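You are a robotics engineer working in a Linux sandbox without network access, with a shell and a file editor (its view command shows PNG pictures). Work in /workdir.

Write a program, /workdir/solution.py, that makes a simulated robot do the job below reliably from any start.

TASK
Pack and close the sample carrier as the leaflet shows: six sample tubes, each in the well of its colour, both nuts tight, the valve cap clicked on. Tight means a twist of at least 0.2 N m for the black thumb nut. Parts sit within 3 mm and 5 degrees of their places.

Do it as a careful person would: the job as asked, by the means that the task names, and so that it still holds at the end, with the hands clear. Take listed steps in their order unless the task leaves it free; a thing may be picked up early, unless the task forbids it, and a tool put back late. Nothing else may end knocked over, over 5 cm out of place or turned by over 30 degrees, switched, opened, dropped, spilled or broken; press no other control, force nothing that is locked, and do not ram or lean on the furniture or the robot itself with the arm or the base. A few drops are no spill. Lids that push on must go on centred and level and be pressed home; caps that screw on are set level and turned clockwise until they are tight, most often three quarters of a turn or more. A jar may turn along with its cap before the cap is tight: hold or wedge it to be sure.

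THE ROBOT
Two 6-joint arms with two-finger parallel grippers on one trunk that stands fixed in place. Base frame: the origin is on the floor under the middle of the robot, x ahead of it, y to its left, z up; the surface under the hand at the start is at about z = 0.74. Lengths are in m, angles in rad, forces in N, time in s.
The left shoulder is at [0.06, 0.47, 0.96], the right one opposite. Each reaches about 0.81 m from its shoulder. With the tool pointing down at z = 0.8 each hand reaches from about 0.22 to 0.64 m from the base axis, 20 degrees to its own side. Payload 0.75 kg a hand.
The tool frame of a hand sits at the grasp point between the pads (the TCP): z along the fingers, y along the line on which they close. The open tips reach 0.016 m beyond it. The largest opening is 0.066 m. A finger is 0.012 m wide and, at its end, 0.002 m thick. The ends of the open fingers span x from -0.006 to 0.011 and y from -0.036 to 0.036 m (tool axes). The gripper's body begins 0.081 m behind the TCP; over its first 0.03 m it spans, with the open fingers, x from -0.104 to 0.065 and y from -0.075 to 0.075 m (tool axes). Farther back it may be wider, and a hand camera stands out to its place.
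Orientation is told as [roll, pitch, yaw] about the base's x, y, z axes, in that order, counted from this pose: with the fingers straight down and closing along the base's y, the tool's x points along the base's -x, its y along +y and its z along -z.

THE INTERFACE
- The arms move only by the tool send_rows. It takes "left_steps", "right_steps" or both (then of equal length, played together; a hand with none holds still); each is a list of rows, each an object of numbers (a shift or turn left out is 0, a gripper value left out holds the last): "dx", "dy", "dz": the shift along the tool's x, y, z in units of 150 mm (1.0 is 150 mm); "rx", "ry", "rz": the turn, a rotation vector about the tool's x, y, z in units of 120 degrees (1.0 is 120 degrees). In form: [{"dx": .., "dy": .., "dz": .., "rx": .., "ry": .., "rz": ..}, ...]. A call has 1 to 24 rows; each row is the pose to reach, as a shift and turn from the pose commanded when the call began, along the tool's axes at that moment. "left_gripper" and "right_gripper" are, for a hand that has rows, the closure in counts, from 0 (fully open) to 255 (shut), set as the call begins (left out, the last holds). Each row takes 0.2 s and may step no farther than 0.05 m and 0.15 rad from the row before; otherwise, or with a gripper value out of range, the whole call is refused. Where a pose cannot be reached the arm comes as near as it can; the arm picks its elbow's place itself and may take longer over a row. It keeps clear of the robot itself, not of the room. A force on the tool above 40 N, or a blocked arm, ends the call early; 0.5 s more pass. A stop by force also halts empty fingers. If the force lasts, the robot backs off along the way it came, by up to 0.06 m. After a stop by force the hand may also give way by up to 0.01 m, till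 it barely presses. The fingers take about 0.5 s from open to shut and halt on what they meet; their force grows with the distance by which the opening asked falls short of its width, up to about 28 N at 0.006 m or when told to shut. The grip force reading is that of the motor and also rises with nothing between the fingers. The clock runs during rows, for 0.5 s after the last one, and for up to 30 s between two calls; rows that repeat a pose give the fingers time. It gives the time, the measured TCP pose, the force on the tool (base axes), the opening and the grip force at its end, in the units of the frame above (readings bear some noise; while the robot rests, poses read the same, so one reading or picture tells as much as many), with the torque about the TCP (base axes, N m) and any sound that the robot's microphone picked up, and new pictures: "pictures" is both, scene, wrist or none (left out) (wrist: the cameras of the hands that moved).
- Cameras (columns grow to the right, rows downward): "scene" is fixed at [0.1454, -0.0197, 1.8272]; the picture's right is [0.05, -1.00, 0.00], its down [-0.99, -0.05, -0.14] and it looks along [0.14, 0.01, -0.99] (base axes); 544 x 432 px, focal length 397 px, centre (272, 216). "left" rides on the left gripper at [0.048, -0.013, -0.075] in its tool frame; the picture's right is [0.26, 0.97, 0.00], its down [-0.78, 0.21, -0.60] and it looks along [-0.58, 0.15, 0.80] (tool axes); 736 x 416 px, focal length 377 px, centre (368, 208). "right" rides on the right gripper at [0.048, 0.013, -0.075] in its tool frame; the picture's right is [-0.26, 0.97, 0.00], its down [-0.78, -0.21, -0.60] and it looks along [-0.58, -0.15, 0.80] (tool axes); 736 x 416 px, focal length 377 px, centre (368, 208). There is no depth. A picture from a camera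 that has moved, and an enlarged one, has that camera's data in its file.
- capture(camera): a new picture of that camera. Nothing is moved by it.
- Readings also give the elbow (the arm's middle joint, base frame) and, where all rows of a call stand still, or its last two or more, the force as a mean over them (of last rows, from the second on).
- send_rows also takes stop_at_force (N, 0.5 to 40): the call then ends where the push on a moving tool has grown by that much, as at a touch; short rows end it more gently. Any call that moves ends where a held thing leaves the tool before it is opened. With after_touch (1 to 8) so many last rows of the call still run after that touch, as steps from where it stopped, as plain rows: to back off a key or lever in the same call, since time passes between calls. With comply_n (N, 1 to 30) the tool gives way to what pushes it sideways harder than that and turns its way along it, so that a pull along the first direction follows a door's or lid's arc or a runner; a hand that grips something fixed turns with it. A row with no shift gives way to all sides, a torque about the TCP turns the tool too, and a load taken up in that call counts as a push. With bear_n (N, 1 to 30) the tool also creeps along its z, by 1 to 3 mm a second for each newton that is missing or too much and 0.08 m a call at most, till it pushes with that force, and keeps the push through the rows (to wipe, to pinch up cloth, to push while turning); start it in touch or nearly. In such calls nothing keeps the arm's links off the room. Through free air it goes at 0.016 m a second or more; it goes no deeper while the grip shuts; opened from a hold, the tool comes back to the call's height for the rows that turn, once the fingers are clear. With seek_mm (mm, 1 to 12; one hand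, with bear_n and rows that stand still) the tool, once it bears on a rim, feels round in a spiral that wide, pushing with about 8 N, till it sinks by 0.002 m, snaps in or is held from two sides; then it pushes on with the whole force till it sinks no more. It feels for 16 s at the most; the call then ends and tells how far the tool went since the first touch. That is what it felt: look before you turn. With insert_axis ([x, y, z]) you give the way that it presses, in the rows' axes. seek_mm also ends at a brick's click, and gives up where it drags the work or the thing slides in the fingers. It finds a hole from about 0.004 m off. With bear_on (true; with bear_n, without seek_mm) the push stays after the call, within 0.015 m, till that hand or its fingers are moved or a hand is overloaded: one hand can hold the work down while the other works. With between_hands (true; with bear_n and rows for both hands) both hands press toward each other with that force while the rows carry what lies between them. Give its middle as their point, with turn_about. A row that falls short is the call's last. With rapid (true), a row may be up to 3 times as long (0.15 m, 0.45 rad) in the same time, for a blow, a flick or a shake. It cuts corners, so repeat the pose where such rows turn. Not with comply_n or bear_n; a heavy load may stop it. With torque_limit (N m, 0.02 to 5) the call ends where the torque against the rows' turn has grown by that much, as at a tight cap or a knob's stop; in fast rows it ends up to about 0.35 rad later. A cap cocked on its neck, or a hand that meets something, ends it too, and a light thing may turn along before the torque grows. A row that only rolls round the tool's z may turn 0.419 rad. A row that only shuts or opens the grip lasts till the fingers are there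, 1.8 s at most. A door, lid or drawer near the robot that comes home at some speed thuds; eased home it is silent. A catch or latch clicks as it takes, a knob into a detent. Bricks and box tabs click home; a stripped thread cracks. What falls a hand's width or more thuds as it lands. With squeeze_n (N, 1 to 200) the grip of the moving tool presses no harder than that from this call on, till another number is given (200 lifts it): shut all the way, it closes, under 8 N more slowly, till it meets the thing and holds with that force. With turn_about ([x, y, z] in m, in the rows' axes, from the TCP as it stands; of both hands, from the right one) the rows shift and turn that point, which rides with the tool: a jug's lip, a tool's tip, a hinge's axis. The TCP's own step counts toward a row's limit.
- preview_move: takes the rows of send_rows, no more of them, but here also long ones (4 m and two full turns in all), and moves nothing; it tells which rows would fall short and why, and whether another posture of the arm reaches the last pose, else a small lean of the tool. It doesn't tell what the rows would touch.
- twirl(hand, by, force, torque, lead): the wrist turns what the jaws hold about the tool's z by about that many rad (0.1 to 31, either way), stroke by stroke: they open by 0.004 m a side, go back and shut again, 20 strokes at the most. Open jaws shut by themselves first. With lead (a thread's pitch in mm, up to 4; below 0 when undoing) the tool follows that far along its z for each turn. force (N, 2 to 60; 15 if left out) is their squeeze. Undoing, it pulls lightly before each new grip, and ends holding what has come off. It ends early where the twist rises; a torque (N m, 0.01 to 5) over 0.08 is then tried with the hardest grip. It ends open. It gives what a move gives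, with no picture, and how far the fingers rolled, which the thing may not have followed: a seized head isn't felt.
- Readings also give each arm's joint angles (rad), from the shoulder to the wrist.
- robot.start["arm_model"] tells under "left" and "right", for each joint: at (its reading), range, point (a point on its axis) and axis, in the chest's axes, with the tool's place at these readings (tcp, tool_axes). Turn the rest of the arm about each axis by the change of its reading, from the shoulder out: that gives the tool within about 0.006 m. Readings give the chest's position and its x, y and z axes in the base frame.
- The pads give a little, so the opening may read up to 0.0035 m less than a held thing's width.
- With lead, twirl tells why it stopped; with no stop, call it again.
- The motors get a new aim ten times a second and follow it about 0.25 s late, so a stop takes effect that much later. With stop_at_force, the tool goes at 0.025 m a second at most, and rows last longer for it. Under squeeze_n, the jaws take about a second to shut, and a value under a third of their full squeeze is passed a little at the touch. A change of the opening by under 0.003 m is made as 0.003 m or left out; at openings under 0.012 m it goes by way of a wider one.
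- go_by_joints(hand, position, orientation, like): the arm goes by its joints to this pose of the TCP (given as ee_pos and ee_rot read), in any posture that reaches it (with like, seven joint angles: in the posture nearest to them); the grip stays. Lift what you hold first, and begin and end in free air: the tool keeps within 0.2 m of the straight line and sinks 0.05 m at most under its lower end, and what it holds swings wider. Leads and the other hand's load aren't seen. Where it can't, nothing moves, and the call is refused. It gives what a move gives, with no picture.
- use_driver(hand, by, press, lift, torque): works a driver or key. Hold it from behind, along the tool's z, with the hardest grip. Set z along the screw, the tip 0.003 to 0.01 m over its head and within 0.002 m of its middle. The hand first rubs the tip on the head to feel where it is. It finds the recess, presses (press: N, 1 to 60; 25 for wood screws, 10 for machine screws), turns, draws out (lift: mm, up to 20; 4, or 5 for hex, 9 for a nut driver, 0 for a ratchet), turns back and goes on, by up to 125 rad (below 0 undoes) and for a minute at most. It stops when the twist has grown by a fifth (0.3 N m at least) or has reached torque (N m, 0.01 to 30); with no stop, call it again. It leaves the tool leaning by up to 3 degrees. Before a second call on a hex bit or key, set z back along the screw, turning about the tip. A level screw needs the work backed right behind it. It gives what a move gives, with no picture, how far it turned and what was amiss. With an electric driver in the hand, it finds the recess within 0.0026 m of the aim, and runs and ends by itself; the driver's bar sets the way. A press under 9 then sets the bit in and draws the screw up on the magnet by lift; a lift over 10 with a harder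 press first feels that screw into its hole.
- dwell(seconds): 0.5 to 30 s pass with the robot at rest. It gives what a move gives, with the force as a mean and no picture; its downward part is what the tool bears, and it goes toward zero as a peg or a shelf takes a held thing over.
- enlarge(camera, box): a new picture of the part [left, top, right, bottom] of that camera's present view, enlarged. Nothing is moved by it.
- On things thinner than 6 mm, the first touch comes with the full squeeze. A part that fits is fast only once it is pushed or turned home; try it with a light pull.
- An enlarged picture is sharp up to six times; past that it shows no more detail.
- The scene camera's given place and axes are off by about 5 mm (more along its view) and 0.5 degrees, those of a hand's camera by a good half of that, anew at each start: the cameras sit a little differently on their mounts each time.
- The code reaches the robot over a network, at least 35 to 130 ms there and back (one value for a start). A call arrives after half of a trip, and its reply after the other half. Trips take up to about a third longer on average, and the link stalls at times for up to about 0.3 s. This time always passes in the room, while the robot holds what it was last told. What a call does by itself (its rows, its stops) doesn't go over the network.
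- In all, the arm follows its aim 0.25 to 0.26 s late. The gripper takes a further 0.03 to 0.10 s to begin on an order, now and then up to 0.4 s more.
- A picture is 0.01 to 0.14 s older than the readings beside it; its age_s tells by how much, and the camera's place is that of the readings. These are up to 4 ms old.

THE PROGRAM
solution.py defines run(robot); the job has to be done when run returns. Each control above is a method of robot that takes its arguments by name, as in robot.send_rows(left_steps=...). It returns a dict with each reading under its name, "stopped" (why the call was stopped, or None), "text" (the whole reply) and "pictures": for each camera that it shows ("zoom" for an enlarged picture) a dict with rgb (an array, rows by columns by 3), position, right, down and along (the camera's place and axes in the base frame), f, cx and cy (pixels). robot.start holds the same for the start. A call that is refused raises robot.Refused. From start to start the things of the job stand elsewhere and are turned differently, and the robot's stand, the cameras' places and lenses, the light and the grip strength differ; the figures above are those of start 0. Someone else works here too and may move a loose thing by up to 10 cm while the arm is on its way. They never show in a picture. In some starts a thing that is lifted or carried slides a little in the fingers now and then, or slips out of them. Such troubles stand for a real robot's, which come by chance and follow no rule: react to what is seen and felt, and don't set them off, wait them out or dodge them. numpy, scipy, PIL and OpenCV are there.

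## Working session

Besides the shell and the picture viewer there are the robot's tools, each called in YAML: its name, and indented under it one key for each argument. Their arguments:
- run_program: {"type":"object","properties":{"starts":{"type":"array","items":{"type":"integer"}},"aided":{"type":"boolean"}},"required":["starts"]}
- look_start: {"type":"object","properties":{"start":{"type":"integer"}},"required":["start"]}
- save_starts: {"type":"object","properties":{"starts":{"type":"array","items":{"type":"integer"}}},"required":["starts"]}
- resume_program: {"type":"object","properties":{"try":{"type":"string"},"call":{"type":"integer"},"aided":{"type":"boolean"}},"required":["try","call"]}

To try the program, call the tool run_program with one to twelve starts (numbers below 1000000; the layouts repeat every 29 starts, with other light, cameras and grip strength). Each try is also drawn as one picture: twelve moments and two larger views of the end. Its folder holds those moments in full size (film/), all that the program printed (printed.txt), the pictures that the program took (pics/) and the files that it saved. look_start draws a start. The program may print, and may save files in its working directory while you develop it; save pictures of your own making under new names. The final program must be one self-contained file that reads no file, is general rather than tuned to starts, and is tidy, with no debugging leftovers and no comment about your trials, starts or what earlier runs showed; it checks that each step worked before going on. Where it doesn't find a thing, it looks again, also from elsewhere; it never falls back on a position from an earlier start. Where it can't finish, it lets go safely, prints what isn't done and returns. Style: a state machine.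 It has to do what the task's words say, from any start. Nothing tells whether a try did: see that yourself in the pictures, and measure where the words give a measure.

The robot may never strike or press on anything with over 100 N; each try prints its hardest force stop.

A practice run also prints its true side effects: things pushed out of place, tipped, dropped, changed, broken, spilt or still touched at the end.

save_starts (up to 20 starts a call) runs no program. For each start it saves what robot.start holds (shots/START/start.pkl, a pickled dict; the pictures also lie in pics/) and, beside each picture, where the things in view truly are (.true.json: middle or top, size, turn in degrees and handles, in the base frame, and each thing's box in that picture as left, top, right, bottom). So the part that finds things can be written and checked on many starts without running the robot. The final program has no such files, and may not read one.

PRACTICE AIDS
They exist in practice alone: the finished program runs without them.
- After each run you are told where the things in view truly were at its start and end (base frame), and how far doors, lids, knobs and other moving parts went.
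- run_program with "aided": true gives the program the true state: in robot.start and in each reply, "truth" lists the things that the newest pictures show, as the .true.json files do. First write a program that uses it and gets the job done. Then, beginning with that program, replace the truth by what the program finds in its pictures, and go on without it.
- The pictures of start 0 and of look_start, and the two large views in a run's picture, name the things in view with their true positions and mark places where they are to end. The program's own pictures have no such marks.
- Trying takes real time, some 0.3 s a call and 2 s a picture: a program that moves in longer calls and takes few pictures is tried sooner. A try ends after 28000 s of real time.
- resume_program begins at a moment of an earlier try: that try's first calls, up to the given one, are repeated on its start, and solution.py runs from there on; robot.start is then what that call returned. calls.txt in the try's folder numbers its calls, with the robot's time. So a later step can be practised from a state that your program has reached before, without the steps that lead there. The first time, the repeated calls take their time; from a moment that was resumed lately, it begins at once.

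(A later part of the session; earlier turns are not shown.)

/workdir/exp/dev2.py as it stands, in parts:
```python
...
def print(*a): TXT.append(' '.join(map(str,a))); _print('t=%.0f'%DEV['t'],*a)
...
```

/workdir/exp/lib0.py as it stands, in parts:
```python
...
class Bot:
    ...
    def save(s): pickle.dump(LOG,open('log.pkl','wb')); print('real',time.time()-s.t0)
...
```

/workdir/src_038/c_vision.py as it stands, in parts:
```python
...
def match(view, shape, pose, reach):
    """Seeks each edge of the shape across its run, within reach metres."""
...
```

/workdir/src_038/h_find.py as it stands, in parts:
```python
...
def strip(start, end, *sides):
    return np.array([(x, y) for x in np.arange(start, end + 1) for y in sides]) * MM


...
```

run_program:
  starts: [279,280,281,282,283,284,285,286,287,288]

```text
start 279: the program ran to its end; ended at 1506 s after 736 calls; force stops 0; side effects: none; picture: runs/042_start279/film.png
truly, at the start (base frame, m): carrier base middle [0.415, 0.128, 0.759], turned -91.0 degrees; gasket ring middle [0.334, 0.35, 0.753], turned -111.0 degrees; keeper disc middle [0.353, -0.052, 0.75], turned 86.0 degrees; carrier bell middle [0.516, 0.4, 0.801], turned -88.0 degrees; red sample tube middle [0.559, -0.272, 0.771], turned -175.0 degrees; yellow sample tube middle [0.603, 0.039, 0.771], turned 97.0 degrees; green sample tube middle [0.615, -0.045, 0.771], turned 133.0 degrees; blue sample tube middle [0.523, 0.08, 0.771], turned -108.0 degrees; white sample tube middle [0.34, -0.18, 0.771], turned -165.0 degrees; orange sample tube middle [0.582, 0.107, 0.771], turned 126.0 degrees; black thumb nut middle [0.537, 0.183, 0.747], turned -166.0 degrees; black thumb nut middle [0.244, -0.097, 0.747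], turned 77.0 degrees; purple sample tube middle [0.459, -0.181, 0.775], turned -61.0 degrees; sample holder middle [0.485, -0.115, 0.749], turned -90.0 degrees; gasket rest middle [0.334, 0.35, 0.745], turned -111.0 degrees
truly, at the end (base frame, m): carrier base middle [0.412, 0.129, 0.759], turned -90.0 degrees; gasket ring middle [0.413, 0.129, 0.758], turned -124.0 degrees; desiccant cartridge middle [0.412, 0.129, 0.799], turned 107.0 degrees; keeper disc middle [0.412, 0.128, 0.828], turned 107.0 degrees; carrier bell middle [0.412, 0.128, 0.822], turned -90.0 degrees; yellow sample tube middle [0.448, 0.129, 0.788], turned 167.0 degrees; blue sample tube middle [0.395, 0.159, 0.788], turned -98.0 degrees; white sample tube middle [0.377, 0.129, 0.788], turned -174.0 degrees; orange sample tube middle [0.395, 0.099, 0.788], turned 143.0 degrees; black thumb nut middle [0.412, 0.224, 0.776], turned -95.0 degrees; black thumb nut middle [0.412, 0.034, 0.776], turned -147.0 degrees; valve cap middle [0.412, 0.128, 0.879], turned 110.0 degrees; gasket rest middle [0.332, 0.35, 0.745], turned -110.0 degrees
The carrier is packed and closed.

start 280: the program ran to its end; ended at 2162 s after 1158 calls; force stops 0; side effects: none; picture: runs/042_start280/film.png
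truly, at the start (base frame, m): carrier base middle [0.48, 0.093, 0.759], turned -96.0 degrees; gasket ring middle [0.365, 0.343, 0.753], turned -94.0 degrees; desiccant cartridge middle [0.447, -0.21, 0.782], turned -173.0 degrees; keeper disc middle [0.345, -0.204, 0.75], turned -25.0 degrees; carrier bell middle [0.552, 0.379, 0.801], turned -104.0 degrees; red sample tube middle [0.648, -0.081, 0.771], turned 7.0 degrees; yellow sample tube middle [0.667, -0.248, 0.771], turned 41.0 degrees; green sample tube middle [0.4, -0.059, 0.771], turned -3.0 degrees; blue sample tube middle [0.725, -0.164, 0.771], turned -115.0 degrees; white sample tube middle [0.342, -0.047, 0.771], turned -157.0 degrees; orange sample tube middle [0.64, 0.185, 0.771], turned 136.0 degrees; black thumb nut middle [0.45, -0.074, 0.747], turned 90.0 degrees; black thumb nut middle [0.348, 0.181, 0.747], turned 37.0 degrees; valve cap middle [0.595, -0.007, 0.748], turned 31.0 degrees; purple sample tube middle [0.509, -0.231, 0.775], turned -61.0 degrees; sample holder middle [0.535, -0.165, 0.749], turned -90.0 degrees
truly, at the end (base frame, m): carrier base middle [0.477, 0.092, 0.759], turned -94.0 degrees; gasket ring middle [0.477, 0.092, 0.758], turned -117.0 degrees; desiccant cartridge middle [0.477, 0.092, 0.799], turned 4.0 degrees; keeper disc middle [0.477, 0.092, 0.828], turned 6.0 degrees; carrier bell middle [0.477, 0.092, 0.821], turned -94.0 degrees; green sample tube middle [0.496, 0.121, 0.788], turned 18.0 degrees; blue sample tube middle [0.461, 0.123, 0.788], turned -53.0 degrees; white sample tube middle [0.442, 0.094, 0.788], turned -134.0 degrees; orange sample tube middle [0.457, 0.063, 0.788], turned 139.0 degrees; black thumb nut middle [0.47, -0.003,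 0.776], turned -40.0 degrees; black thumb nut middle [0.483, 0.187, 0.776], turned 39.0 degrees; valve cap middle [0.477, 0.092, 0.879], turned 12.0 degrees; gasket rest middle [0.363, 0.342, 0.745], turned -93.0 degrees; purple sample tube middle [0.509, -0.231, 0.775], turned -61.0 degrees
Setback in SHIFT: stopped in row 5 (right hand): the held thing left the tool; the commanded pose is now the measured one
Setback in SHIFT: the desiccant is not where it was seen
Setback in SHIFT: the desiccant is not where it was seen
Setback in SHIFT: stopped in row 5 (right hand): the held thing left the tool; the commanded pose is now the measured one
Setback in PICK: the keeper is not where it was seen
The carrier is packed and closed.

start 281: the program ran to its end; ended at 1910 s after 985 calls; force stops 0; side effects: none; picture: runs/042_start281/film.png
truly, at the start (base frame, m): carrier base middle [0.568, 0.112, 0.759], turned 179.0 degrees; gasket ring middle [0.418, 0.432, 0.753], turned -107.0 degrees; desiccant cartridge middle [0.351, 0.143, 0.782], turned 178.0 degrees; keeper disc middle [0.43, -0.05, 0.75], turned -90.0 degrees; carrier bell middle [0.605, 0.527, 0.801], turned -103.0 degrees; red sample tube middle [0.691, -0.08, 0.771], turned 36.0 degrees; yellow sample tube middle [0.603, -0.21, 0.771], turned -61.0 degrees; green sample tube middle [0.47, 0.284, 0.771], turned -46.0 degrees; blue sample tube middle [0.391, -0.158, 0.771], turned 25.0 degrees; white sample tube middle [0.459, -0.182, 0.771], turned -34.0 degrees; orange sample tube middle [0.397, 0.075, 0.771], turned 39.0 degrees; black thumb nut middle [0.541, 0.261, 0.747], turned -49.0 degrees; black thumb nut middle [0.405, 0.304, 0.747], turned -31.0 degrees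; valve cap middle [0.371, 0.254, 0.748], turned -58.0 degrees; purple sample tube middle [0.559, -0.131, 0.775], turned -61.0 degrees; sample holder middle [0.585, -0.065, 0.749], turned -90.0 degrees
truly, at the end (base frame, m): carrier base middle [0.429, 0.209, 0.759], turned 145.0 degrees; gasket ring middle [0.43, 0.209, 0.758], turned -120.0 degrees; desiccant cartridge middle [0.429, 0.209, 0.799], turned 152.0 degrees; keeper disc middle [0.429, 0.208, 0.828], turned -114.0 degrees; carrier bell middle [0.43, 0.209, 0.821], turned 145.0 degrees; red sample tube middle [0.395, 0.212, 0.788], turned 162.0 degrees; green sample tube middle [0.444, 0.177, 0.788], turned -118.0 degrees; white sample tube middle [0.449, 0.237, 0.788], turned 10.0 degrees; orange sample tube middle [0.414, 0.24, 0.788], turned 25.0 degrees; black thumb nut middle [0.507, 0.154, 0.776], turned -93.0 degrees; black thumb nut middle [0.351, 0.263, 0.776], turned -40.0 degrees; valve cap middle [0.43, 0.209, 0.879], turned -27.0 degrees; gasket rest middle [0.415, 0.432, 0.745], turned -108.0 degrees
Setback in PICK: the keeper is not where it was seen
The carrier is packed and closed.

start 282: the program ran to its end; ended at 1437 s after 738 calls; force stops 0; side effects: none; picture: runs/042_start282/film.png
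truly, at the start (base frame, m): carrier base middle [0.476, 0.27, 0.759], turned 87.0 degrees; gasket ring middle [0.318, 0.479, 0.753], turned -100.0 degrees; desiccant cartridge middle [0.324, 0.29, 0.782], turned -9.0 degrees; keeper disc middle [0.294, 0.091, 0.75], turned 126.0 degrees; carrier bell middle [0.54, 0.544, 0.801], turned 1.0 degrees; red sample tube middle [0.605, -0.081, 0.771], turned -110.0 degrees; yellow sample tube middle [0.572, 0.122, 0.771], turned 177.0 degrees; green sample tube middle [0.401, 0.092, 0.771], turned -180.0 degrees; blue sample tube middle [0.337, -0.097, 0.771], turned -91.0 degrees; white sample tube middle [0.402, -0.087, 0.771], turned -37.0 degrees; orange sample tube middle [0.474, -0.155, 0.771], turned 68.0 degrees; black thumb nut middle [0.247, 0.191, 0.747], turned -131.0 degrees; black thumb nut middle [0.282, -0.021, 0.747], turned -60.0 degrees; valve cap middle [0.462, 0.437, 0.748], turned -141.0 degrees; purple sample tube middle [0.459, -0.081, 0.775], turned -61.0 degrees; gasket rest middle [0.318, 0.479, 0.745], turned -100.0 degrees
truly, at the end (base frame, m): carrier base middle [0.474, 0.271, 0.759], turned 87.0 degrees; gasket ring middle [0.474, 0.271, 0.758], turned -125.0 degrees; desiccant cartridge middle [0.474, 0.271, 0.799], turned -10.0 degrees; keeper disc middle [0.474, 0.27, 0.828], turned 167.0 degrees; carrier bell middle [0.474, 0.27, 0.822], turned -93.0 degrees; red sample tube middle [0.458, 0.302, 0.788], turned -29.0 degrees; yellow sample tube middle [0.439, 0.272, 0.788], turned -162.0 degrees; orange sample tube middle [0.493, 0.3, 0.788], turned 118.0 degrees; black thumb nut middle [0.478, 0.366, 0.776], turned 99.0 degrees; black thumb nut middle [0.47, 0.176, 0.776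], turned 140.0 degrees; valve cap middle [0.474, 0.27, 0.879], turned -162.0 degrees; gasket rest middle [0.315, 0.479, 0.745], turned -99.0 degrees
The carrier is packed and closed.

start 283: the program ran to its end; ended at 1501 s after 749 calls; force stops 0; side effects: none; picture: runs/042_start283/film.png
truly, at the start (base frame, m): carrier base middle [0.502, 0.235, 0.759], turned -88.0 degrees; gasket ring middle [0.416, 0.494, 0.753], turned -113.0 degrees; desiccant cartridge middle [0.395, 0.238, 0.782], turned 175.0 degrees; keeper disc middle [0.371, -0.087, 0.75], turned 141.0 degrees; carrier bell middle [0.582, 0.528, 0.801], turned 88.0 degrees; red sample tube middle [0.319, 0.112, 0.771], turned -11.0 degrees; yellow sample tube middle [0.407, 0.021, 0.771], turned 86.0 degrees; green sample tube middle [0.298, 0.362, 0.771], turned 134.0 degrees; blue sample tube middle [0.617, 0.134, 0.771], turned 81.0 degrees; white sample tube middle [0.343, 0.039, 0.771], turned -95.0 degrees; orange sample tube middle [0.625, 0.032, 0.771], turned -93.0 degrees; black thumb nut middle [0.387, 0.19, 0.747], turned -134.0 degrees; black thumb nut middle [0.367, 0.139, 0.747], turned -18.0 degrees; valve cap middle [0.645, 0.242, 0.748], turned 80.0 degrees; purple sample tube middle [0.509, -0.081, 0.775], turned -61.0 degrees; sample holder middle [0.535, -0.015, 0.749], turned -90.0 degrees
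truly, at the end (base frame, m): carrier base middle [0.502, 0.237, 0.759], turned -88.0 degrees; gasket ring middle [0.502, 0.237, 0.758], turned -146.0 degrees; desiccant cartridge middle [0.502, 0.236, 0.799], turned -175.0 degrees; keeper disc middle [0.502, 0.236, 0.828], turned 142.0 degrees; carrier bell middle [0.502, 0.236, 0.821], turned 92.0 degrees; green sample tube middle [0.518, 0.267, 0.788], turned 155.0 degrees; blue sample tube middle [0.483, 0.266, 0.788], turned 44.0 degrees; white sample tube middle [0.467, 0.235, 0.788], turned -123.0 degrees; orange sample tube middle [0.486, 0.205, 0.788], turned -161.0 degrees; black thumb nut middle [0.498, 0.331, 0.776], turned -107.0 degrees; black thumb nut middle [0.506, 0.142, 0.776], turned -172.0 degrees; valve cap middle [0.502, 0.236, 0.879], turned 79.0 degrees; gasket rest middle [0.415, 0.493, 0.745], turned -113.0 degrees
Setback in SEAT: stopped in row 4 (left hand): the held thing left the tool; the commanded pose is now the measured one
The carrier is packed and closed.

start 284: the program ran to its end; ended at 1600 s after 797 calls; force stops 0; side effects: none; picture: runs/042_start284/film.png
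truly, at the start (base frame, m): carrier base middle [0.474, 0.218, 0.759], turned -93.0 degrees; gasket ring middle [0.374, 0.447, 0.753], turned -74.0 degrees; desiccant cartridge middle [0.348, 0.114, 0.782], turned -22.0 degrees; keeper disc middle [0.324, -0.063, 0.75], turned -168.0 degrees; carrier bell middle [0.61, 0.546, 0.801], turned 168.0 degrees; red sample tube middle [0.462, 0.003, 0.771], turned 75.0 degrees; yellow sample tube middle [0.444, -0.157, 0.771], turned -28.0 degrees; green sample tube middle [0.341, -0.197, 0.771], turned -28.0 degrees; blue sample tube middle [0.632, 0.262, 0.771], turned 42.0 degrees; white sample tube middle [0.314, 0.27, 0.771], turned -3.0 degrees; orange sample tube middle [0.625, 0.043, 0.771], turned 38.0 degrees; black thumb nut middle [0.364, 0.336, 0.747], turned -124.0 degrees; black thumb nut middle [0.296, 0.194, 0.747], turned -46.0 degrees; valve cap middle [0.407, 0.023, 0.748], turned 134.0 degrees; purple sample tube middle [0.509, -0.131, 0.775], turned -61.0 degrees; gasket rest middle [0.374, 0.447, 0.745], turned -74.0 degrees
truly, at the end (base frame, m): carrier base middle [0.471, 0.219, 0.759], turned -91.0 degrees; gasket ring middle [0.471, 0.219, 0.758], turned -104.0 degrees; desiccant cartridge middle [0.471, 0.219, 0.799], turned 0.0 degrees; keeper disc middle [0.471, 0.219, 0.829], turned -136.0 degrees; carrier bell middle [0.471, 0.219, 0.821], turned 89.0 degrees; red sample tube middle [0.488, 0.189, 0.788], turned 118.0 degrees; blue sample tube middle [0.454, 0.25, 0.788], turned 23.0 degrees; white sample tube middle [0.436, 0.22, 0.788], turned -51.0 degrees; orange sample tube middle [0.453, 0.189, 0.788], turned 119.0 degrees; black thumb nut middle [0.472, 0.314, 0.776],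 turned -113.0 degrees; black thumb nut middle [0.469, 0.124, 0.776], turned 145.0 degrees; valve cap middle [0.471, 0.219, 0.879], turned 153.0 degrees; gasket rest middle [0.371, 0.447, 0.745], turned -76.0 degrees
Setback in PICK: the first nut is not where it was seen
The carrier is packed and closed.

start 285: the program ran to its end; ended at 1478 s after 779 calls; force stops 0; side effects: none; picture: runs/042_start285/film.png
truly, at the start (base frame, m): carrier base middle [0.45, 0.09, 0.759], turned -90.0 degrees; gasket ring middle [0.294, 0.33, 0.753], turned -84.0 degrees; desiccant cartridge middle [0.59, 0.076, 0.782], turned -147.0 degrees; keeper disc middle [0.303, -0.131, 0.75], turned 172.0 degrees; carrier bell middle [0.52, 0.408, 0.801], turned 8.0 degrees; red sample tube middle [0.609, -0.249, 0.771], turned 170.0 degrees; yellow sample tube middle [0.351, -0.302, 0.771], turned -53.0 degrees; green sample tube middle [0.576, -0.178, 0.771], turned -25.0 degrees; blue sample tube middle [0.574, -0.031, 0.771], turned -8.0 degrees; white sample tube middle [0.469, -0.314, 0.771], turned 27.0 degrees; orange sample tube middle [0.25, 0.018, 0.771], turned 18.0 degrees; black thumb nut middle [0.353, 0.433, 0.747], turned 111.0 degrees; black thumb nut middle [0.33, 0.085, 0.747], turned -151.0 degrees; valve cap middle [0.263, 0.192, 0.748], turned -38.0 degrees; purple sample tube middle [0.459, -0.231, 0.775], turned -61.0 degrees; sample holder middle [0.485, -0.165, 0.749], turned -90.0 degrees
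truly, at the end (base frame, m): carrier base middle [0.448, 0.09, 0.759], turned -88.0 degrees; gasket ring middle [0.448, 0.09, 0.758], turned -108.0 degrees; desiccant cartridge middle [0.448, 0.09, 0.799], turned -133.0 degrees; keeper disc middle [0.448, 0.09, 0.829], turned -147.0 degrees; carrier bell middle [0.448, 0.089, 0.822], turned -88.0 degrees; green sample tube middle [0.464, 0.121, 0.788], turned 25.0 degrees; blue sample tube middle [0.429, 0.12, 0.788], turned 113.0 degrees; black thumb nut middle [0.445, 0.185, 0.776], turned 139.0 degrees; black thumb nut middle [0.451, -0.005, 0.776], turned 77.0 degrees; valve cap middle [0.448, 0.089, 0.879], turned -28.0 degrees; gasket rest middle [0.29, 0.33, 0.745], turned -88.0 degrees; purple sample tube middle [0.459, -0.231, 0.775], turned -61.0 degrees
The carrier is packed and closed.

start 286: the program ran to its end; ended at 1568 s after 837 calls; force stops 0; side effects: none; picture: runs/042_start286/film.png
truly, at the start (base frame, m): carrier base middle [0.44, 0.063, 0.759], turned -91.0 degrees; gasket ring middle [0.302, 0.357, 0.753], turned -95.0 degrees; desiccant cartridge middle [0.383, -0.237, 0.782], turned -81.0 degrees; keeper disc middle [0.339, -0.139, 0.75], turned -84.0 degrees; carrier bell middle [0.488, 0.346, 0.801], turned -78.0 degrees; red sample tube middle [0.451, -0.14, 0.775], turned -32.0 degrees; yellow sample tube middle [0.302, -0.275, 0.771], turned 48.0 degrees; green sample tube middle [0.507, -0.38, 0.771], turned -78.0 degrees; blue sample tube middle [0.693, -0.233, 0.771], turned -65.0 degrees; white sample tube middle [0.562, 0.112, 0.771], turned -75.0 degrees; orange sample tube middle [0.321, 0.011, 0.771], turned 80.0 degrees; black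 thumb nut middle [0.281, 0.242, 0.747], turned 24.0 degrees; black thumb nut middle [0.337, 0.256, 0.747], turned -164.0 degrees; valve cap middle [0.324, 0.107, 0.748], turned -21.0 degrees; purple sample tube middle [0.439, -0.228, 0.775], turned -68.0 degrees; sample holder middle [0.473, -0.165, 0.749], turned -97.0 degrees
truly, at the end (base frame, m): carrier base middle [0.437, 0.062, 0.759], turned -89.0 degrees; gasket ring middle [0.437, 0.062, 0.758], turned -138.0 degrees; desiccant cartridge middle [0.437, 0.062, 0.799], turned -9.0 degrees; keeper disc middle [0.437, 0.062, 0.829], turned -42.0 degrees; carrier bell middle [0.437, 0.062, 0.821], turned -89.0 degrees; red sample tube middle [0.455, 0.033, 0.788], turned 51.0 degrees; blue sample tube middle [0.419, 0.092, 0.788], turned -93.0 degrees; white sample tube middle [0.402, 0.062, 0.788], turned -93.0 degrees; black thumb nut middle [0.435, 0.157, 0.776], turned 39.0 degrees; black thumb nut middle [0.439, -0.033, 0.776], turned 110.0 degrees; valve cap middle [0.437, 0.062, 0.879], turned -21.0 degrees; gasket rest middle [0.3, 0.357, 0.745], turned -94.0 degrees; purple sample tube middle [0.439, -0.227, 0.775], turned -68.0 degrees
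Setback in PICK: the bell is not where it was seen
The carrier is packed and closed.

start 287: the program ran to its end; ended at 1568 s after 804 calls; force stops 0; side effects: none; picture: runs/042_start287/film.png
truly, at the start (base frame, m): carrier base middle [0.551, 0.142, 0.759], turned 108.0 degrees; gasket ring middle [0.425, 0.399, 0.753], turned -98.0 degrees; desiccant cartridge middle [0.626, -0.149, 0.782], turned -38.0 degrees; keeper disc middle [0.383, -0.084, 0.75], turned -90.0 degrees; carrier bell middle [0.639, 0.494, 0.801], turned -179.0 degrees; red sample tube middle [0.483, -0.129, 0.775], turned -123.0 degrees; yellow sample tube middle [0.651, -0.239, 0.771], turned 23.0 degrees; green sample tube middle [0.395, 0.094, 0.771], turned 115.0 degrees; blue sample tube middle [0.303, -0.026, 0.771], turned -118.0 degrees; white sample tube middle [0.626, -0.061, 0.771], turned 5.0 degrees; orange sample tube middle [0.537, -0.257, 0.771], turned -62.0 degrees; black thumb nut middle [0.35, 0.255, 0.747], turned 97.0 degrees; black thumb nut middle [0.351, 0.028, 0.747], turned 62.0 degrees; valve cap middle [0.407, -0.181, 0.748], turned -156.0 degrees; purple sample tube middle [0.477, -0.173, 0.775], turned -69.0 degrees; sample holder middle [0.511, -0.111, 0.749], turned -98.0 degrees
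truly, at the end (base frame, m): carrier base middle [0.42, 0.214, 0.759], turned 148.0 degrees; gasket ring middle [0.421, 0.214, 0.758], turned -63.0 degrees; desiccant cartridge middle [0.42, 0.213, 0.799], turned 22.0 degrees; keeper disc middle [0.421, 0.213, 0.828], turned -20.0 degrees; carrier bell middle [0.421, 0.214, 0.822], turned 148.0 degrees; red sample tube middle [0.386, 0.215, 0.788], turned -113.0 degrees; yellow sample tube middle [0.402, 0.183, 0.788], turned 124.0 degrees; green sample tube middle [0.437, 0.182, 0.788], turned 165.0 degrees; white sample tube middle [0.439, 0.243, 0.788], turned 112.0 degrees; orange sample tube middle [0.404, 0.244, 0.788], turned 47.0 degrees; black thumb nut middle [0.34, 0.264, 0.776], turned -159.0 degrees; black thumb nut middle [0.501, 0.164, 0.776], turned -43.0 degrees; valve cap middle [0.421, 0.214, 0.879], turned -114.0 degrees; gasket rest middle [0.424, 0.398, 0.745], turned -98.0 degrees
The carrier is packed and closed.

start 288: the program ran to its end; ended at 1494 s after 744 calls; force stops 0; side effects: none; picture: runs/042_start288/film.png
truly, at the start (base frame, m): carrier base middle [0.45, 0.19, 0.759], turned -90.0 degrees; gasket ring middle [0.313, 0.459, 0.753], turned -84.0 degrees; desiccant cartridge middle [0.463, -0.222, 0.782], turned 82.0 degrees; keeper disc middle [0.303, -0.094, 0.75], turned -101.0 degrees; carrier bell middle [0.492, 0.541, 0.801], turned 81.0 degrees; red sample tube middle [0.352, 0.142, 0.771], turned -171.0 degrees; yellow sample tube middle [0.595, -0.065, 0.771], turned 136.0 degrees; green sample tube middle [0.323, 0.275, 0.771], turned -110.0 degrees; blue sample tube middle [0.651, -0.092, 0.771], turned 45.0 degrees; white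 sample tube middle [0.588, 0.166, 0.771], turned 95.0 degrees; orange sample tube middle [0.288, 0.065, 0.771], turned 81.0 degrees; black thumb nut middle [0.462, 0.353, 0.747], turned -19.0 degrees; black thumb nut middle [0.364, 0.357, 0.747], turned -113.0 degrees; valve cap middle [0.407, -0.014, 0.748], turned 63.0 degrees; gasket rest middle [0.313, 0.459, 0.745], turned -84.0 degrees; purple sample tube middle [0.459, -0.131, 0.775], turned -61.0 degrees
truly, at the end (base frame, m): carrier base middle [0.448, 0.191, 0.759], turned -89.0 degrees; desiccant cartridge middle [0.447, 0.19, 0.799], turned 143.0 degrees; keeper disc middle [0.448, 0.19, 0.829], turned -59.0 degrees; carrier bell middle [0.448, 0.191, 0.822], turned 91.0 degrees; yellow sample tube middle [0.482, 0.191, 0.788], turned 101.0 degrees; green sample tube middle [0.465, 0.221, 0.788], turned -110.0 degrees; blue sample tube middle [0.43, 0.22, 0.788], turned -95.0 degrees; white sample tube middle [0.412, 0.19, 0.788], turned 95.0 degrees; black thumb nut middle [0.449, 0.096, 0.776], turned 155.0 degrees; black thumb nut middle [0.446, 0.286, 0.776], turned -139.0 degrees; valve cap middle [0.448, 0.191, 0.879], turned 86.0 degrees; gasket rest middle [0.313, 0.46, 0.745], turned -84.0 degrees
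Setback in PICK: the valve cap is not where it was seen
The carrier is packed and closed.
```

```bash
cd /workdir && cp solution.py final_042.py && cp -r src src_042 && ls runs/042_start279 runs/042_start279/film && for s in 279 280 281 282 283 284 285 286 287 288; do echo "== $s"; cat runs/042_start$s/printed.txt | head -30; done
```

```text
runs/042_start279:
calls.txt
film
film.png
pics
printed.txt
solution.py

runs/042_start279/film:
00_0s.png
01_43s.png
02_106s.png
03_158s.png
04_252s.png
05_347s.png
06_538s.png
07_740s.png
08_913s.png
09_1068s.png
10_1316s.png
11_1506s.png
== 279
The carrier is packed and closed.
== 280
Setback in SHIFT: stopped in row 5 (right hand): the held thing left the tool; the commanded pose is now the measured one
Setback in SHIFT: the desiccant is not where it was seen
Setback in SHIFT: the desiccant is not where it was seen
Setback in SHIFT: stopped in row 5 (right hand): the held thing left the tool; the commanded pose is now the measured one
Setback in PICK: the keeper is not where it was seen
The carrier is packed and closed.
== 281
Setback in PICK: the keeper is not where it was seen
The carrier is packed and closed.
== 282
The carrier is packed and closed.
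== 283
Setback in SEAT: stopped in row 4 (left hand): the held thing left the tool; the commanded pose is now the measured one
The carrier is packed and closed.
== 284
Setback in PICK: the first nut is not where it was seen
The carrier is packed and closed.
== 285
The carrier is packed and closed.
== 286
Setback in PICK: the bell is not where it was seen
The carrier is packed and closed.
== 287
The carrier is packed and closed.
== 288
Setback in PICK: the valve cap is not where it was seen
The carrier is packed and closed.
```

View /workdir/runs/042_start280/film.png

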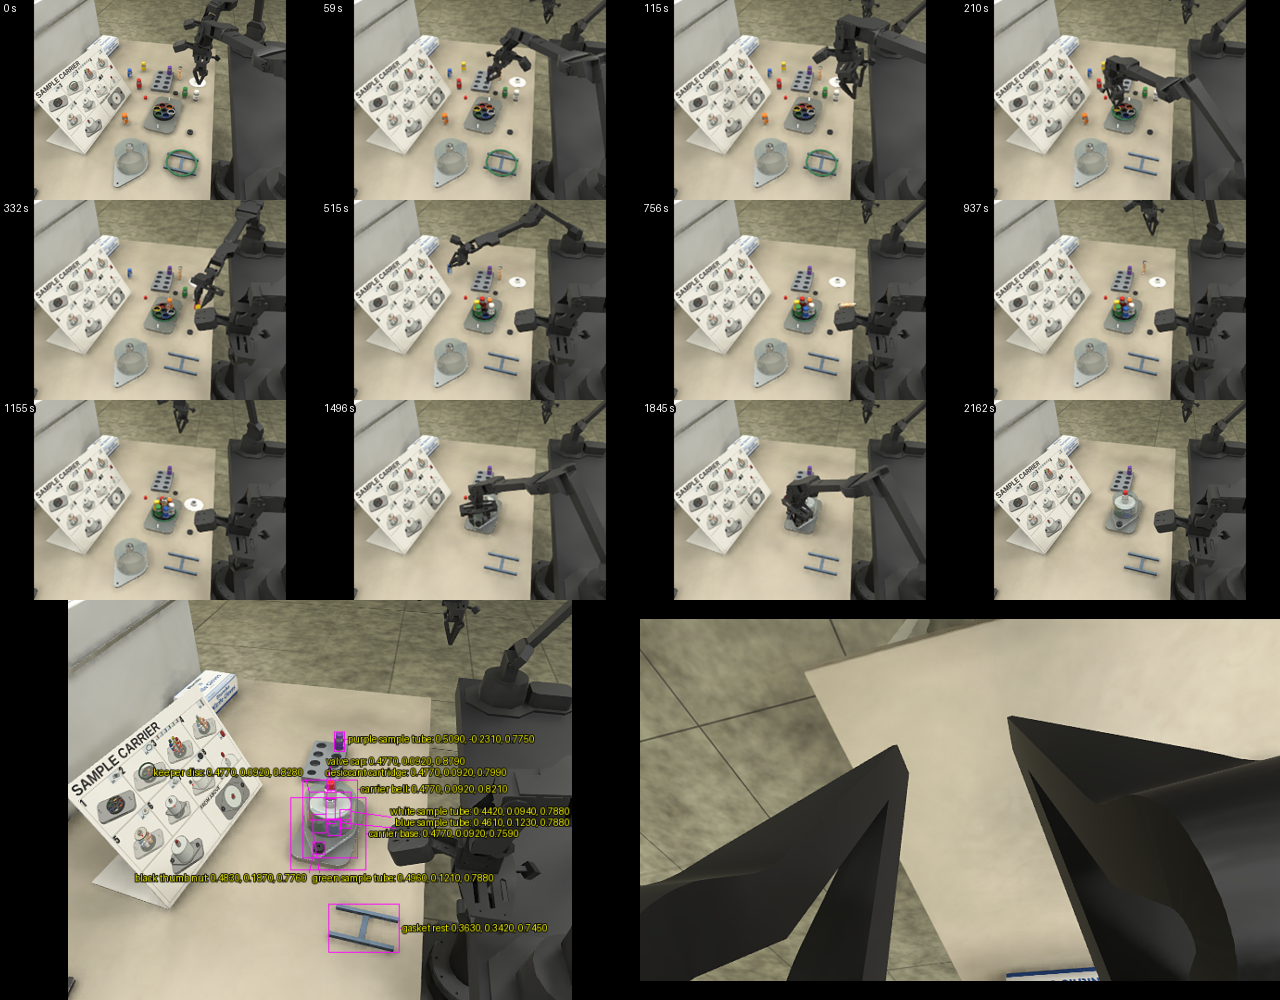

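```bash
cd /workdir && python3 - <<'E'
from PIL import Image, ImageDraw
import glob
tiles=[]
for s in range(279,289):
    f=sorted(glob.glob(f'runs/042_start{s}/film/*.png'))[-1]
    im=Image.open(f).convert('RGB'); print(im.size)
    im=im.resize((int(im.width*400/im.height),400))
    ImageDraw.Draw(im).text((5,5),str(s),fill=(255,0,0))
    tiles.append(im)
w,h=tiles[0].size
M=Image.new('RGB',(w*4,h*3))
for i,t in enumerate(tiles): M.paste(t,((i%4)*w,(i//4)*h))
M.save('m042_end.png'); print(M.size)
E
ls runs/042_start283/pics | head -20; ls runs/042_start283/pics | wc -l; grep -n "left the tool" runs/042_start283/calls.txt runs/042_start280/calls.txt | cut -c1-260; grep -n "class Link" -A70 solution.py | head -110
```

```text
(640, 400)
(640, 400)
(640, 400)
(640, 400)
(640, 400)
(640, 400)
(640, 400)
(640, 400)
(640, 400)
(640, 400)
(2560, 1200)
000_left.json
000_left.png
000_right.json
000_right.png
000_scene.json
000_scene.png
006_zoom.json
006_zoom.png
008_zoom.json
008_zoom.png
010_zoom.json
010_zoom.png
012_zoom.json
012_zoom.png
015_zoom.json
015_zoom.png
017_zoom.json
017_zoom.png
019_zoom.json
019_zoom.png
258
370:class Link:
371-    """The calls to the robot, and its latest readings."""
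372-
373-    def __init__(self, robot):
374-        self.robot, self.reply, self.clicks = robot, robot.start, 0
375-
376-    def call(self, name, **arguments):
377-        try:
378-            reply = getattr(self.robot, name)(**arguments)
379-        except self.robot.Refused as refusal:
380-            raise Setback(f'{name} was refused: {refusal}')
381-        if 'left_ee_pos' in reply:
382-            self.reply = reply
383-            self.clicks += any(sound in reply['text'] for sound in ('snap', 'click'))
384-        return reply
385-
386-
387-# ---------------------------------------------------------------- pictures and outlines
388-
389-def camera_pose(picture):
390-    pose = shift(*picture['position'])
391-    pose[:3, :3] = Rotation.from_matrix(np.c_[picture['right'], picture['down'], picture['along']]).as_matrix()
392-    return pose
393-
394-
395-class View:
396-    """A picture with the pose of its camera."""
397-
398-    def __init__(self, picture, pose=None, gain=1.0):
399-        self.gain, self.raw = gain, picture['rgb']
400-        self.size = np.array(self.raw.shape[1::-1])
401-        self.f = picture['f']
402-        self.centre = np.array([picture['cx'], picture['cy']]) - 0.5
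403-        self.pose = camera_pose(picture) if pose is None else pose
404-        self.hidden = np.zeros(self.raw.shape[:2], np.float32)
405-        self.tints = None
406-
407-    @property
408-    def rgb(self):
409-        return np.float32(self.gain) * self.raw
410-
411-    @property
412-    def eye(self):
413-        return self.pose[:3, 3]
414-
415-    def pixels(self, points):
416-        local = carry(inv(self.pose), points)
417-        return self.centre + self.f * local[..., :2] / np.maximum(local[..., 2:], 1e-3)
418-
419-    def on_plane(self, pixels, height):
420-        pixels = np.asarray(pixels, float)
421-        rays = np.insert((pixels - self.centre) / self.f, 2, 1, -1) @ self.pose[:3, :3].T
422-        return self.eye + rays * (height - self.eye[2]) / rays[..., 2:]
423-
424-    def scale(self, point):
425-        """Pixels to a metre at that point."""
426-        return self.f / max(carry(inv(self.pose), point)[2], 0.02)
427-
428-    def shows(self, pixels):
429-        inside = ((pixels > 3) & (pixels < self.size - 4)).all(-1)
430-        return inside & (sample(self.hidden, pixels) == 0)
431-
432-    def hide(self, points):
433-        """Marks what lies behind the convex hull of the points."""
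434-        local = carry(inv(self.pose), points)
435-        front, back = local[local[:, 2] > 0.004], local[local[:, 2] <= 0.004]
436-        cuts = front[:, None] + (back - front[:, None]) * ((front[:, None, 2:] - 0.004) / (front[:, None, 2:] - back[:, 2:]))
437-        local = np.r_[front, cuts.reshape(-1, 3)]
438-        if len(local):
439-            hull = cv2.convexHull(np.int32(self.centre + self.f * local[:, :2] / local[:, 2:]))
440-            cv2.fillConvexPoly(self.hidden, hull, 1.0)
```

View /workdir/m042_end.png

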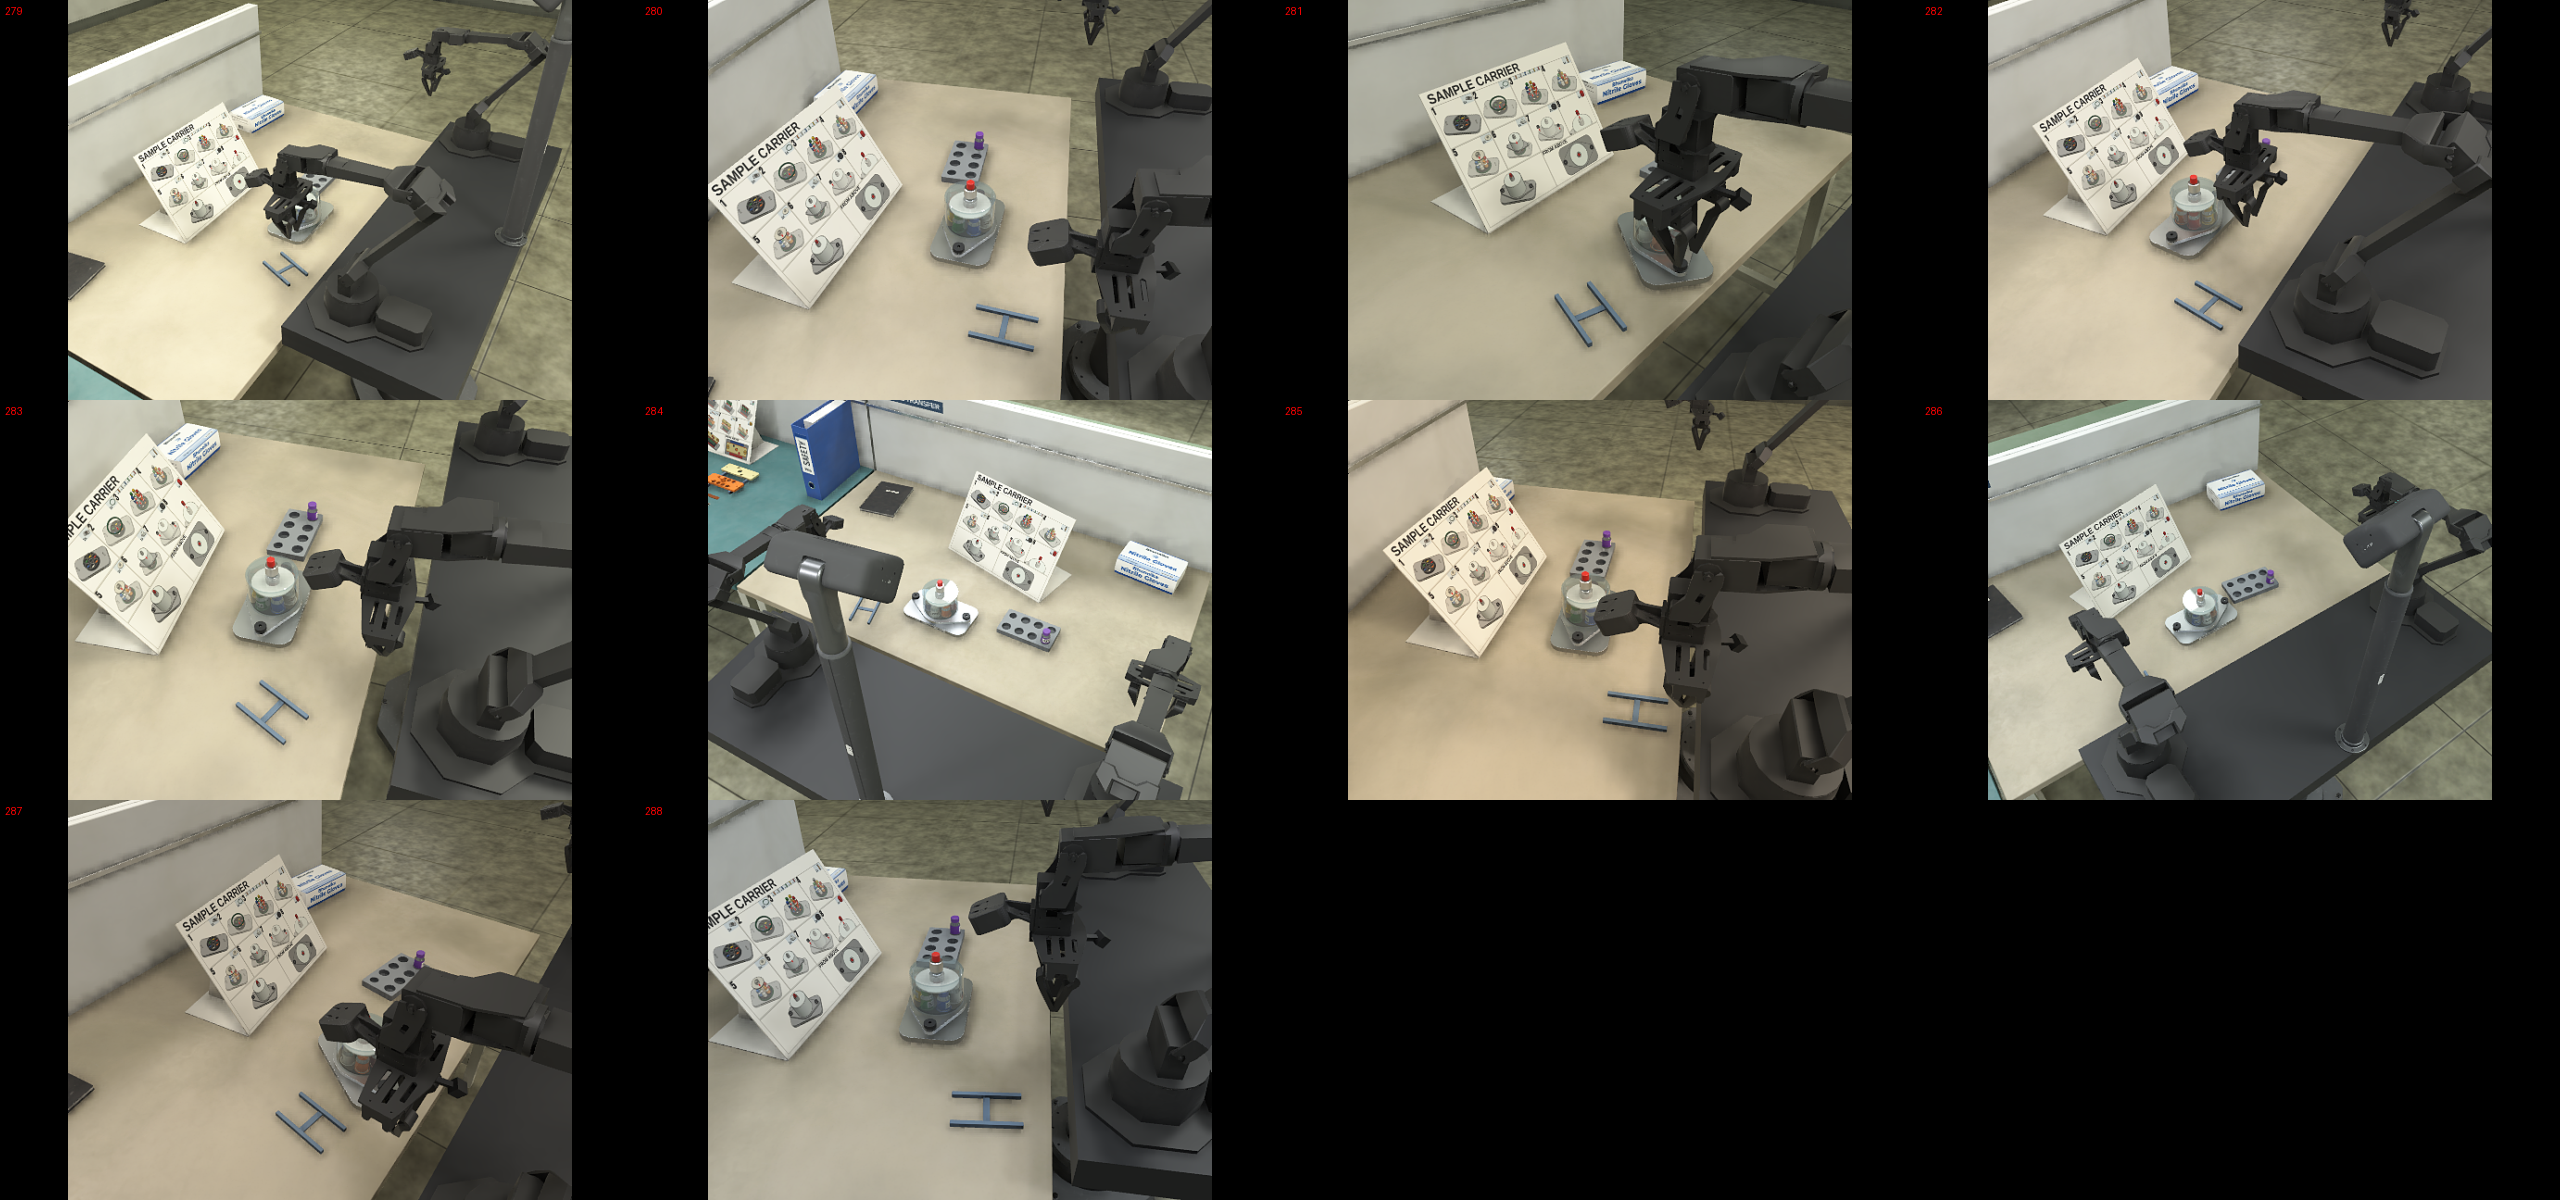

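```bash
cd /workdir && head -c 900 runs/042_start283/calls.txt; echo; for s in 279 280 281 282 283 284 285 286 287 288; do echo "$s thud: $(grep -ci thud runs/042_start$s/calls.txt) crack: $(grep -ci crack runs/042_start$s/calls.txt) click: $(grep -ciE 'click|snap' runs/042_start$s/calls.txt)"; done
python3 - <<'E'
import glob,re,collections
by=collections.defaultdict(list)
for d in sorted(glob.glob('runs/*_start*')):
    m=re.match(r'runs/(\d+)_start(\d+)$',d)
    if m and int(m[1])>=28: 
        try: last=open(d+'/printed.txt').read().strip().split('\n')[-1][:40]
        except: last='?'
        by[int(m[2])%29].append((m[1],m[2],last))
for l in (28,0,1,2,3,4,5): print(l,by[l])
E
python3 - <<'E'
from PIL import Image, ImageDraw
import glob
for s in (279,):
    print(sorted(glob.glob(f'/workdir/runs/042_start{s}/pics/*.png'))[40:100])
E
```

```text
1 1.8 s go_by_joints
2 4.0 s go_by_joints
3 4.8 s send_rows
4 8.4 s send_rows
5 8.5 s enlarge
6 9.9 s send_rows
7 10.0 s enlarge
8 11.4 s send_rows
9 11.5 s enlarge
10 12.9 s send_rows
11 13.0 s enlarge
12 14.4 s send_rows
13 14.4 s enlarge
14 15.8 s send_rows
15 15.9 s enlarge
16 17.3 s send_rows
17 17.4 s enlarge
18 19.0 s send_rows
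19 19.1 s enlarge
20 27.9 s send_rows
21 28.0 s enlarge
22 34.0 s send_rows
23 34.1 s enlarge
24 39.5 s send_rows
25 39.6 s enlarge
26 42.6 s send_rows
27 42.7 s enlarge
28 47.2 s send_rows
29 47.2 s enlarge
30 51.1 s send_rows
31 51.2 s enlarge
32 54.1 s send_rows
33 54.2 s enlarge
34 58.2 s send_rows
35 58.3 s enlarge
36 62.0 s send_rows
37 62.0 s enlarge
38 65.7 s send_rows
39 65.7 s enlarge
40 71.4 s send_rows
41 74.6 s send_rows
42 80.0 s send_rows
43 83.0 s send_rows
44 83.0 s enlarge
45 86.4 s send_rows
46 86.5 s enlarge
47 90.9 s send_rows
48 90.9 s
279 thud: 0 crack: 0 click: 0
280 thud: 0 crack: 0 click: 0
281 thud: 0 crack: 0 click: 0
282 thud: 0 crack: 0 click: 0
283 thud: 0 crack: 0 click: 0
284 thud: 0 crack: 0 click: 0
285 thud: 0 crack: 0 click: 0
286 thud: 0 crack: 0 click: 0
287 thud: 0 crack: 0 click: 0
288 thud: 0 crack: 0 click: 0
28 [('032', '231', 't=1599 The carrier is packed and closed.'), ('036', '260', 't=2261 The carrier is packed and closed.')]
0 [('028', '116', 'resid [0.52 0.42 0.6  0.48 0.47 0.54] ba'), ('030', '145', 't=1086 Not done: the second nut is not p'), ('031', '174', 't=1507 The carrier is packed and closed.'), ('032', '203', 't=1493 The carrier is packed and closed.'), ('037', '232', 't=386 Not done: the red tube is not pack')]
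1 [('028', '117', 'resid [2.31 1.53 1.39 0.25 0.78 1.28] ba'), ('031', '175', 't=1524 The carrier is packed and closed.'), ('034', '233', 't=1729 The carrier is packed and closed.'), ('035', '233', 't=690 Not done: the gasket is not packed')]
2 [('028', '118', 'resid [0.96 0.94 0.62 0.38 0.33 0.74] ba'), ('030', '147', 't=1564 The carrier is packed and closed.'), ('034', '234', 't=1473 The carrier is packed and closed.')]
3 [('028', '119', 'resid [4.06 2.72 1.84 0.82 0.89 1.08] ba'), ('034', '235', 't=1352 Not done: the valve cap is not pa')]
4 [('028', '120', 'resid [0.58 0.73 0.66 0.3  0.4  0.54] ba'), ('034', '236', 't=1518 The carrier is packed and closed.'), ('035', '236', 't=547 Not done: the gasket is not packed'), ('037', '236', 't=360 Not done: the red tube is not pack')]
5 [('028', '121', 'resid [0.89 1.24 1.19 0.51 0.57 0.64] ba'), ('031', '179', 't=2441 Not done: the red tube is not pac'), ('032', '208', 't=2031 The carrier is packed and closed.')]
['/workdir/runs/042_start279/pics/109_zoom.png', '/workdir/runs/042_start279/pics/111_zoom.png', '/workdir/runs/042_start279/pics/113_zoom.png', '/workdir/runs/042_start279/pics/120_zoom.png', '/workdir/runs/042_start279/pics/125_zoom.png', '/workdir/runs/042_start279/pics/133_zoom.png', '/workdir/runs/042_start279/pics/134_zoom.png', '/workdir/runs/042_start279/pics/148_zoom.png', '/workdir/runs/042_start279/pics/161_zoom.png', '/workdir/runs/042_start279/pics/164_zoom.png', '/workdir/runs/042_start279/pics/168_zoom.png', '/workdir/runs/042_start279/pics/176_zoom.png', '/workdir/runs/042_start279/pics/183_zoom.png', '/workdir/runs/042_start279/pics/187_zoom.png', '/workdir/runs/042_start279/pics/191_zoom.png', '/workdir/runs/042_start279/pics/199_zoom.png', '/workdir/runs/042_start279/pics/208_zoom.png', '/workdir/runs/042_start279/pics/212_zoom.png',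 '/workdir/runs/042_start279/pics/217_zoom.png', '/workdir/runs/042_start279/pics/227_zoom.png', '/workdir/runs/042_start279/pics/238_zoom.png', '/workdir/runs/042_start279/pics/243_zoom.png', '/workdir/runs/042_start279/pics/248_zoom.png', '/workdir/runs/042_start279/pics/258_zoom.png', '/workdir/runs/042_start279/pics/267_zoom.png', '/workdir/runs/042_start279/pics/271_zoom.png', '/workdir/runs/042_start279/pics/280_zoom.png', '/workdir/runs/042_start279/pics/291_zoom.png', '/workdir/runs/042_start279/pics/295_zoom.png', '/workdir/runs/042_start279/pics/305_zoom.png', '/workdir/runs/042_start279/pics/311_zoom.png', '/workdir/runs/042_start279/pics/315_zoom.png', '/workdir/runs/042_start279/pics/319_zoom.png', '/workdir/runs/042_start279/pics/328_zoom.png', '/workdir/runs/042_start279/pics/335_zoom.png', '/workdir/runs/042_start279/pics/341_zoom.png', '/workdir/runs/042_start279/pics/345_zoom.png', '/workdir/runs/042_start279/pics/352_zoom.png', '/workdir/runs/042_start279/pics/362_zoom.png', '/workdir/runs/042_start279/pics/366_zoom.png', '/workdir/runs/042_start279/pics/377_zoom.png', '/workdir/runs/042_start279/pics/384_zoom.png', '/workdir/runs/042_start279/pics/388_zoom.png', '/workdir/runs/042_start279/pics/392_zoom.png', '/workdir/runs/042_start279/pics/400_zoom.png', '/workdir/runs/042_start279/pics/407_zoom.png', '/workdir/runs/042_start279/pics/411_zoom.png', '/workdir/runs/042_start279/pics/415_zoom.png', '/workdir/runs/042_start279/pics/425_zoom.png', '/workdir/runs/042_start279/pics/434_zoom.png', '/workdir/runs/042_start279/pics/442_zoom.png', '/workdir/runs/042_start279/pics/446_zoom.png', '/workdir/runs/042_start279/pics/454_zoom.png', '/workdir/runs/042_start279/pics/455_zoom.png', '/workdir/runs/042_start279/pics/466_zoom.png', '/workdir/runs/042_start279/pics/472_zoom.png',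 '/workdir/runs/042_start279/pics/477_zoom.png', '/workdir/runs/042_start279/pics/489_zoom.png', '/workdir/runs/042_start279/pics/503_zoom.png', '/workdir/runs/042_start279/pics/572_zoom.png']
```

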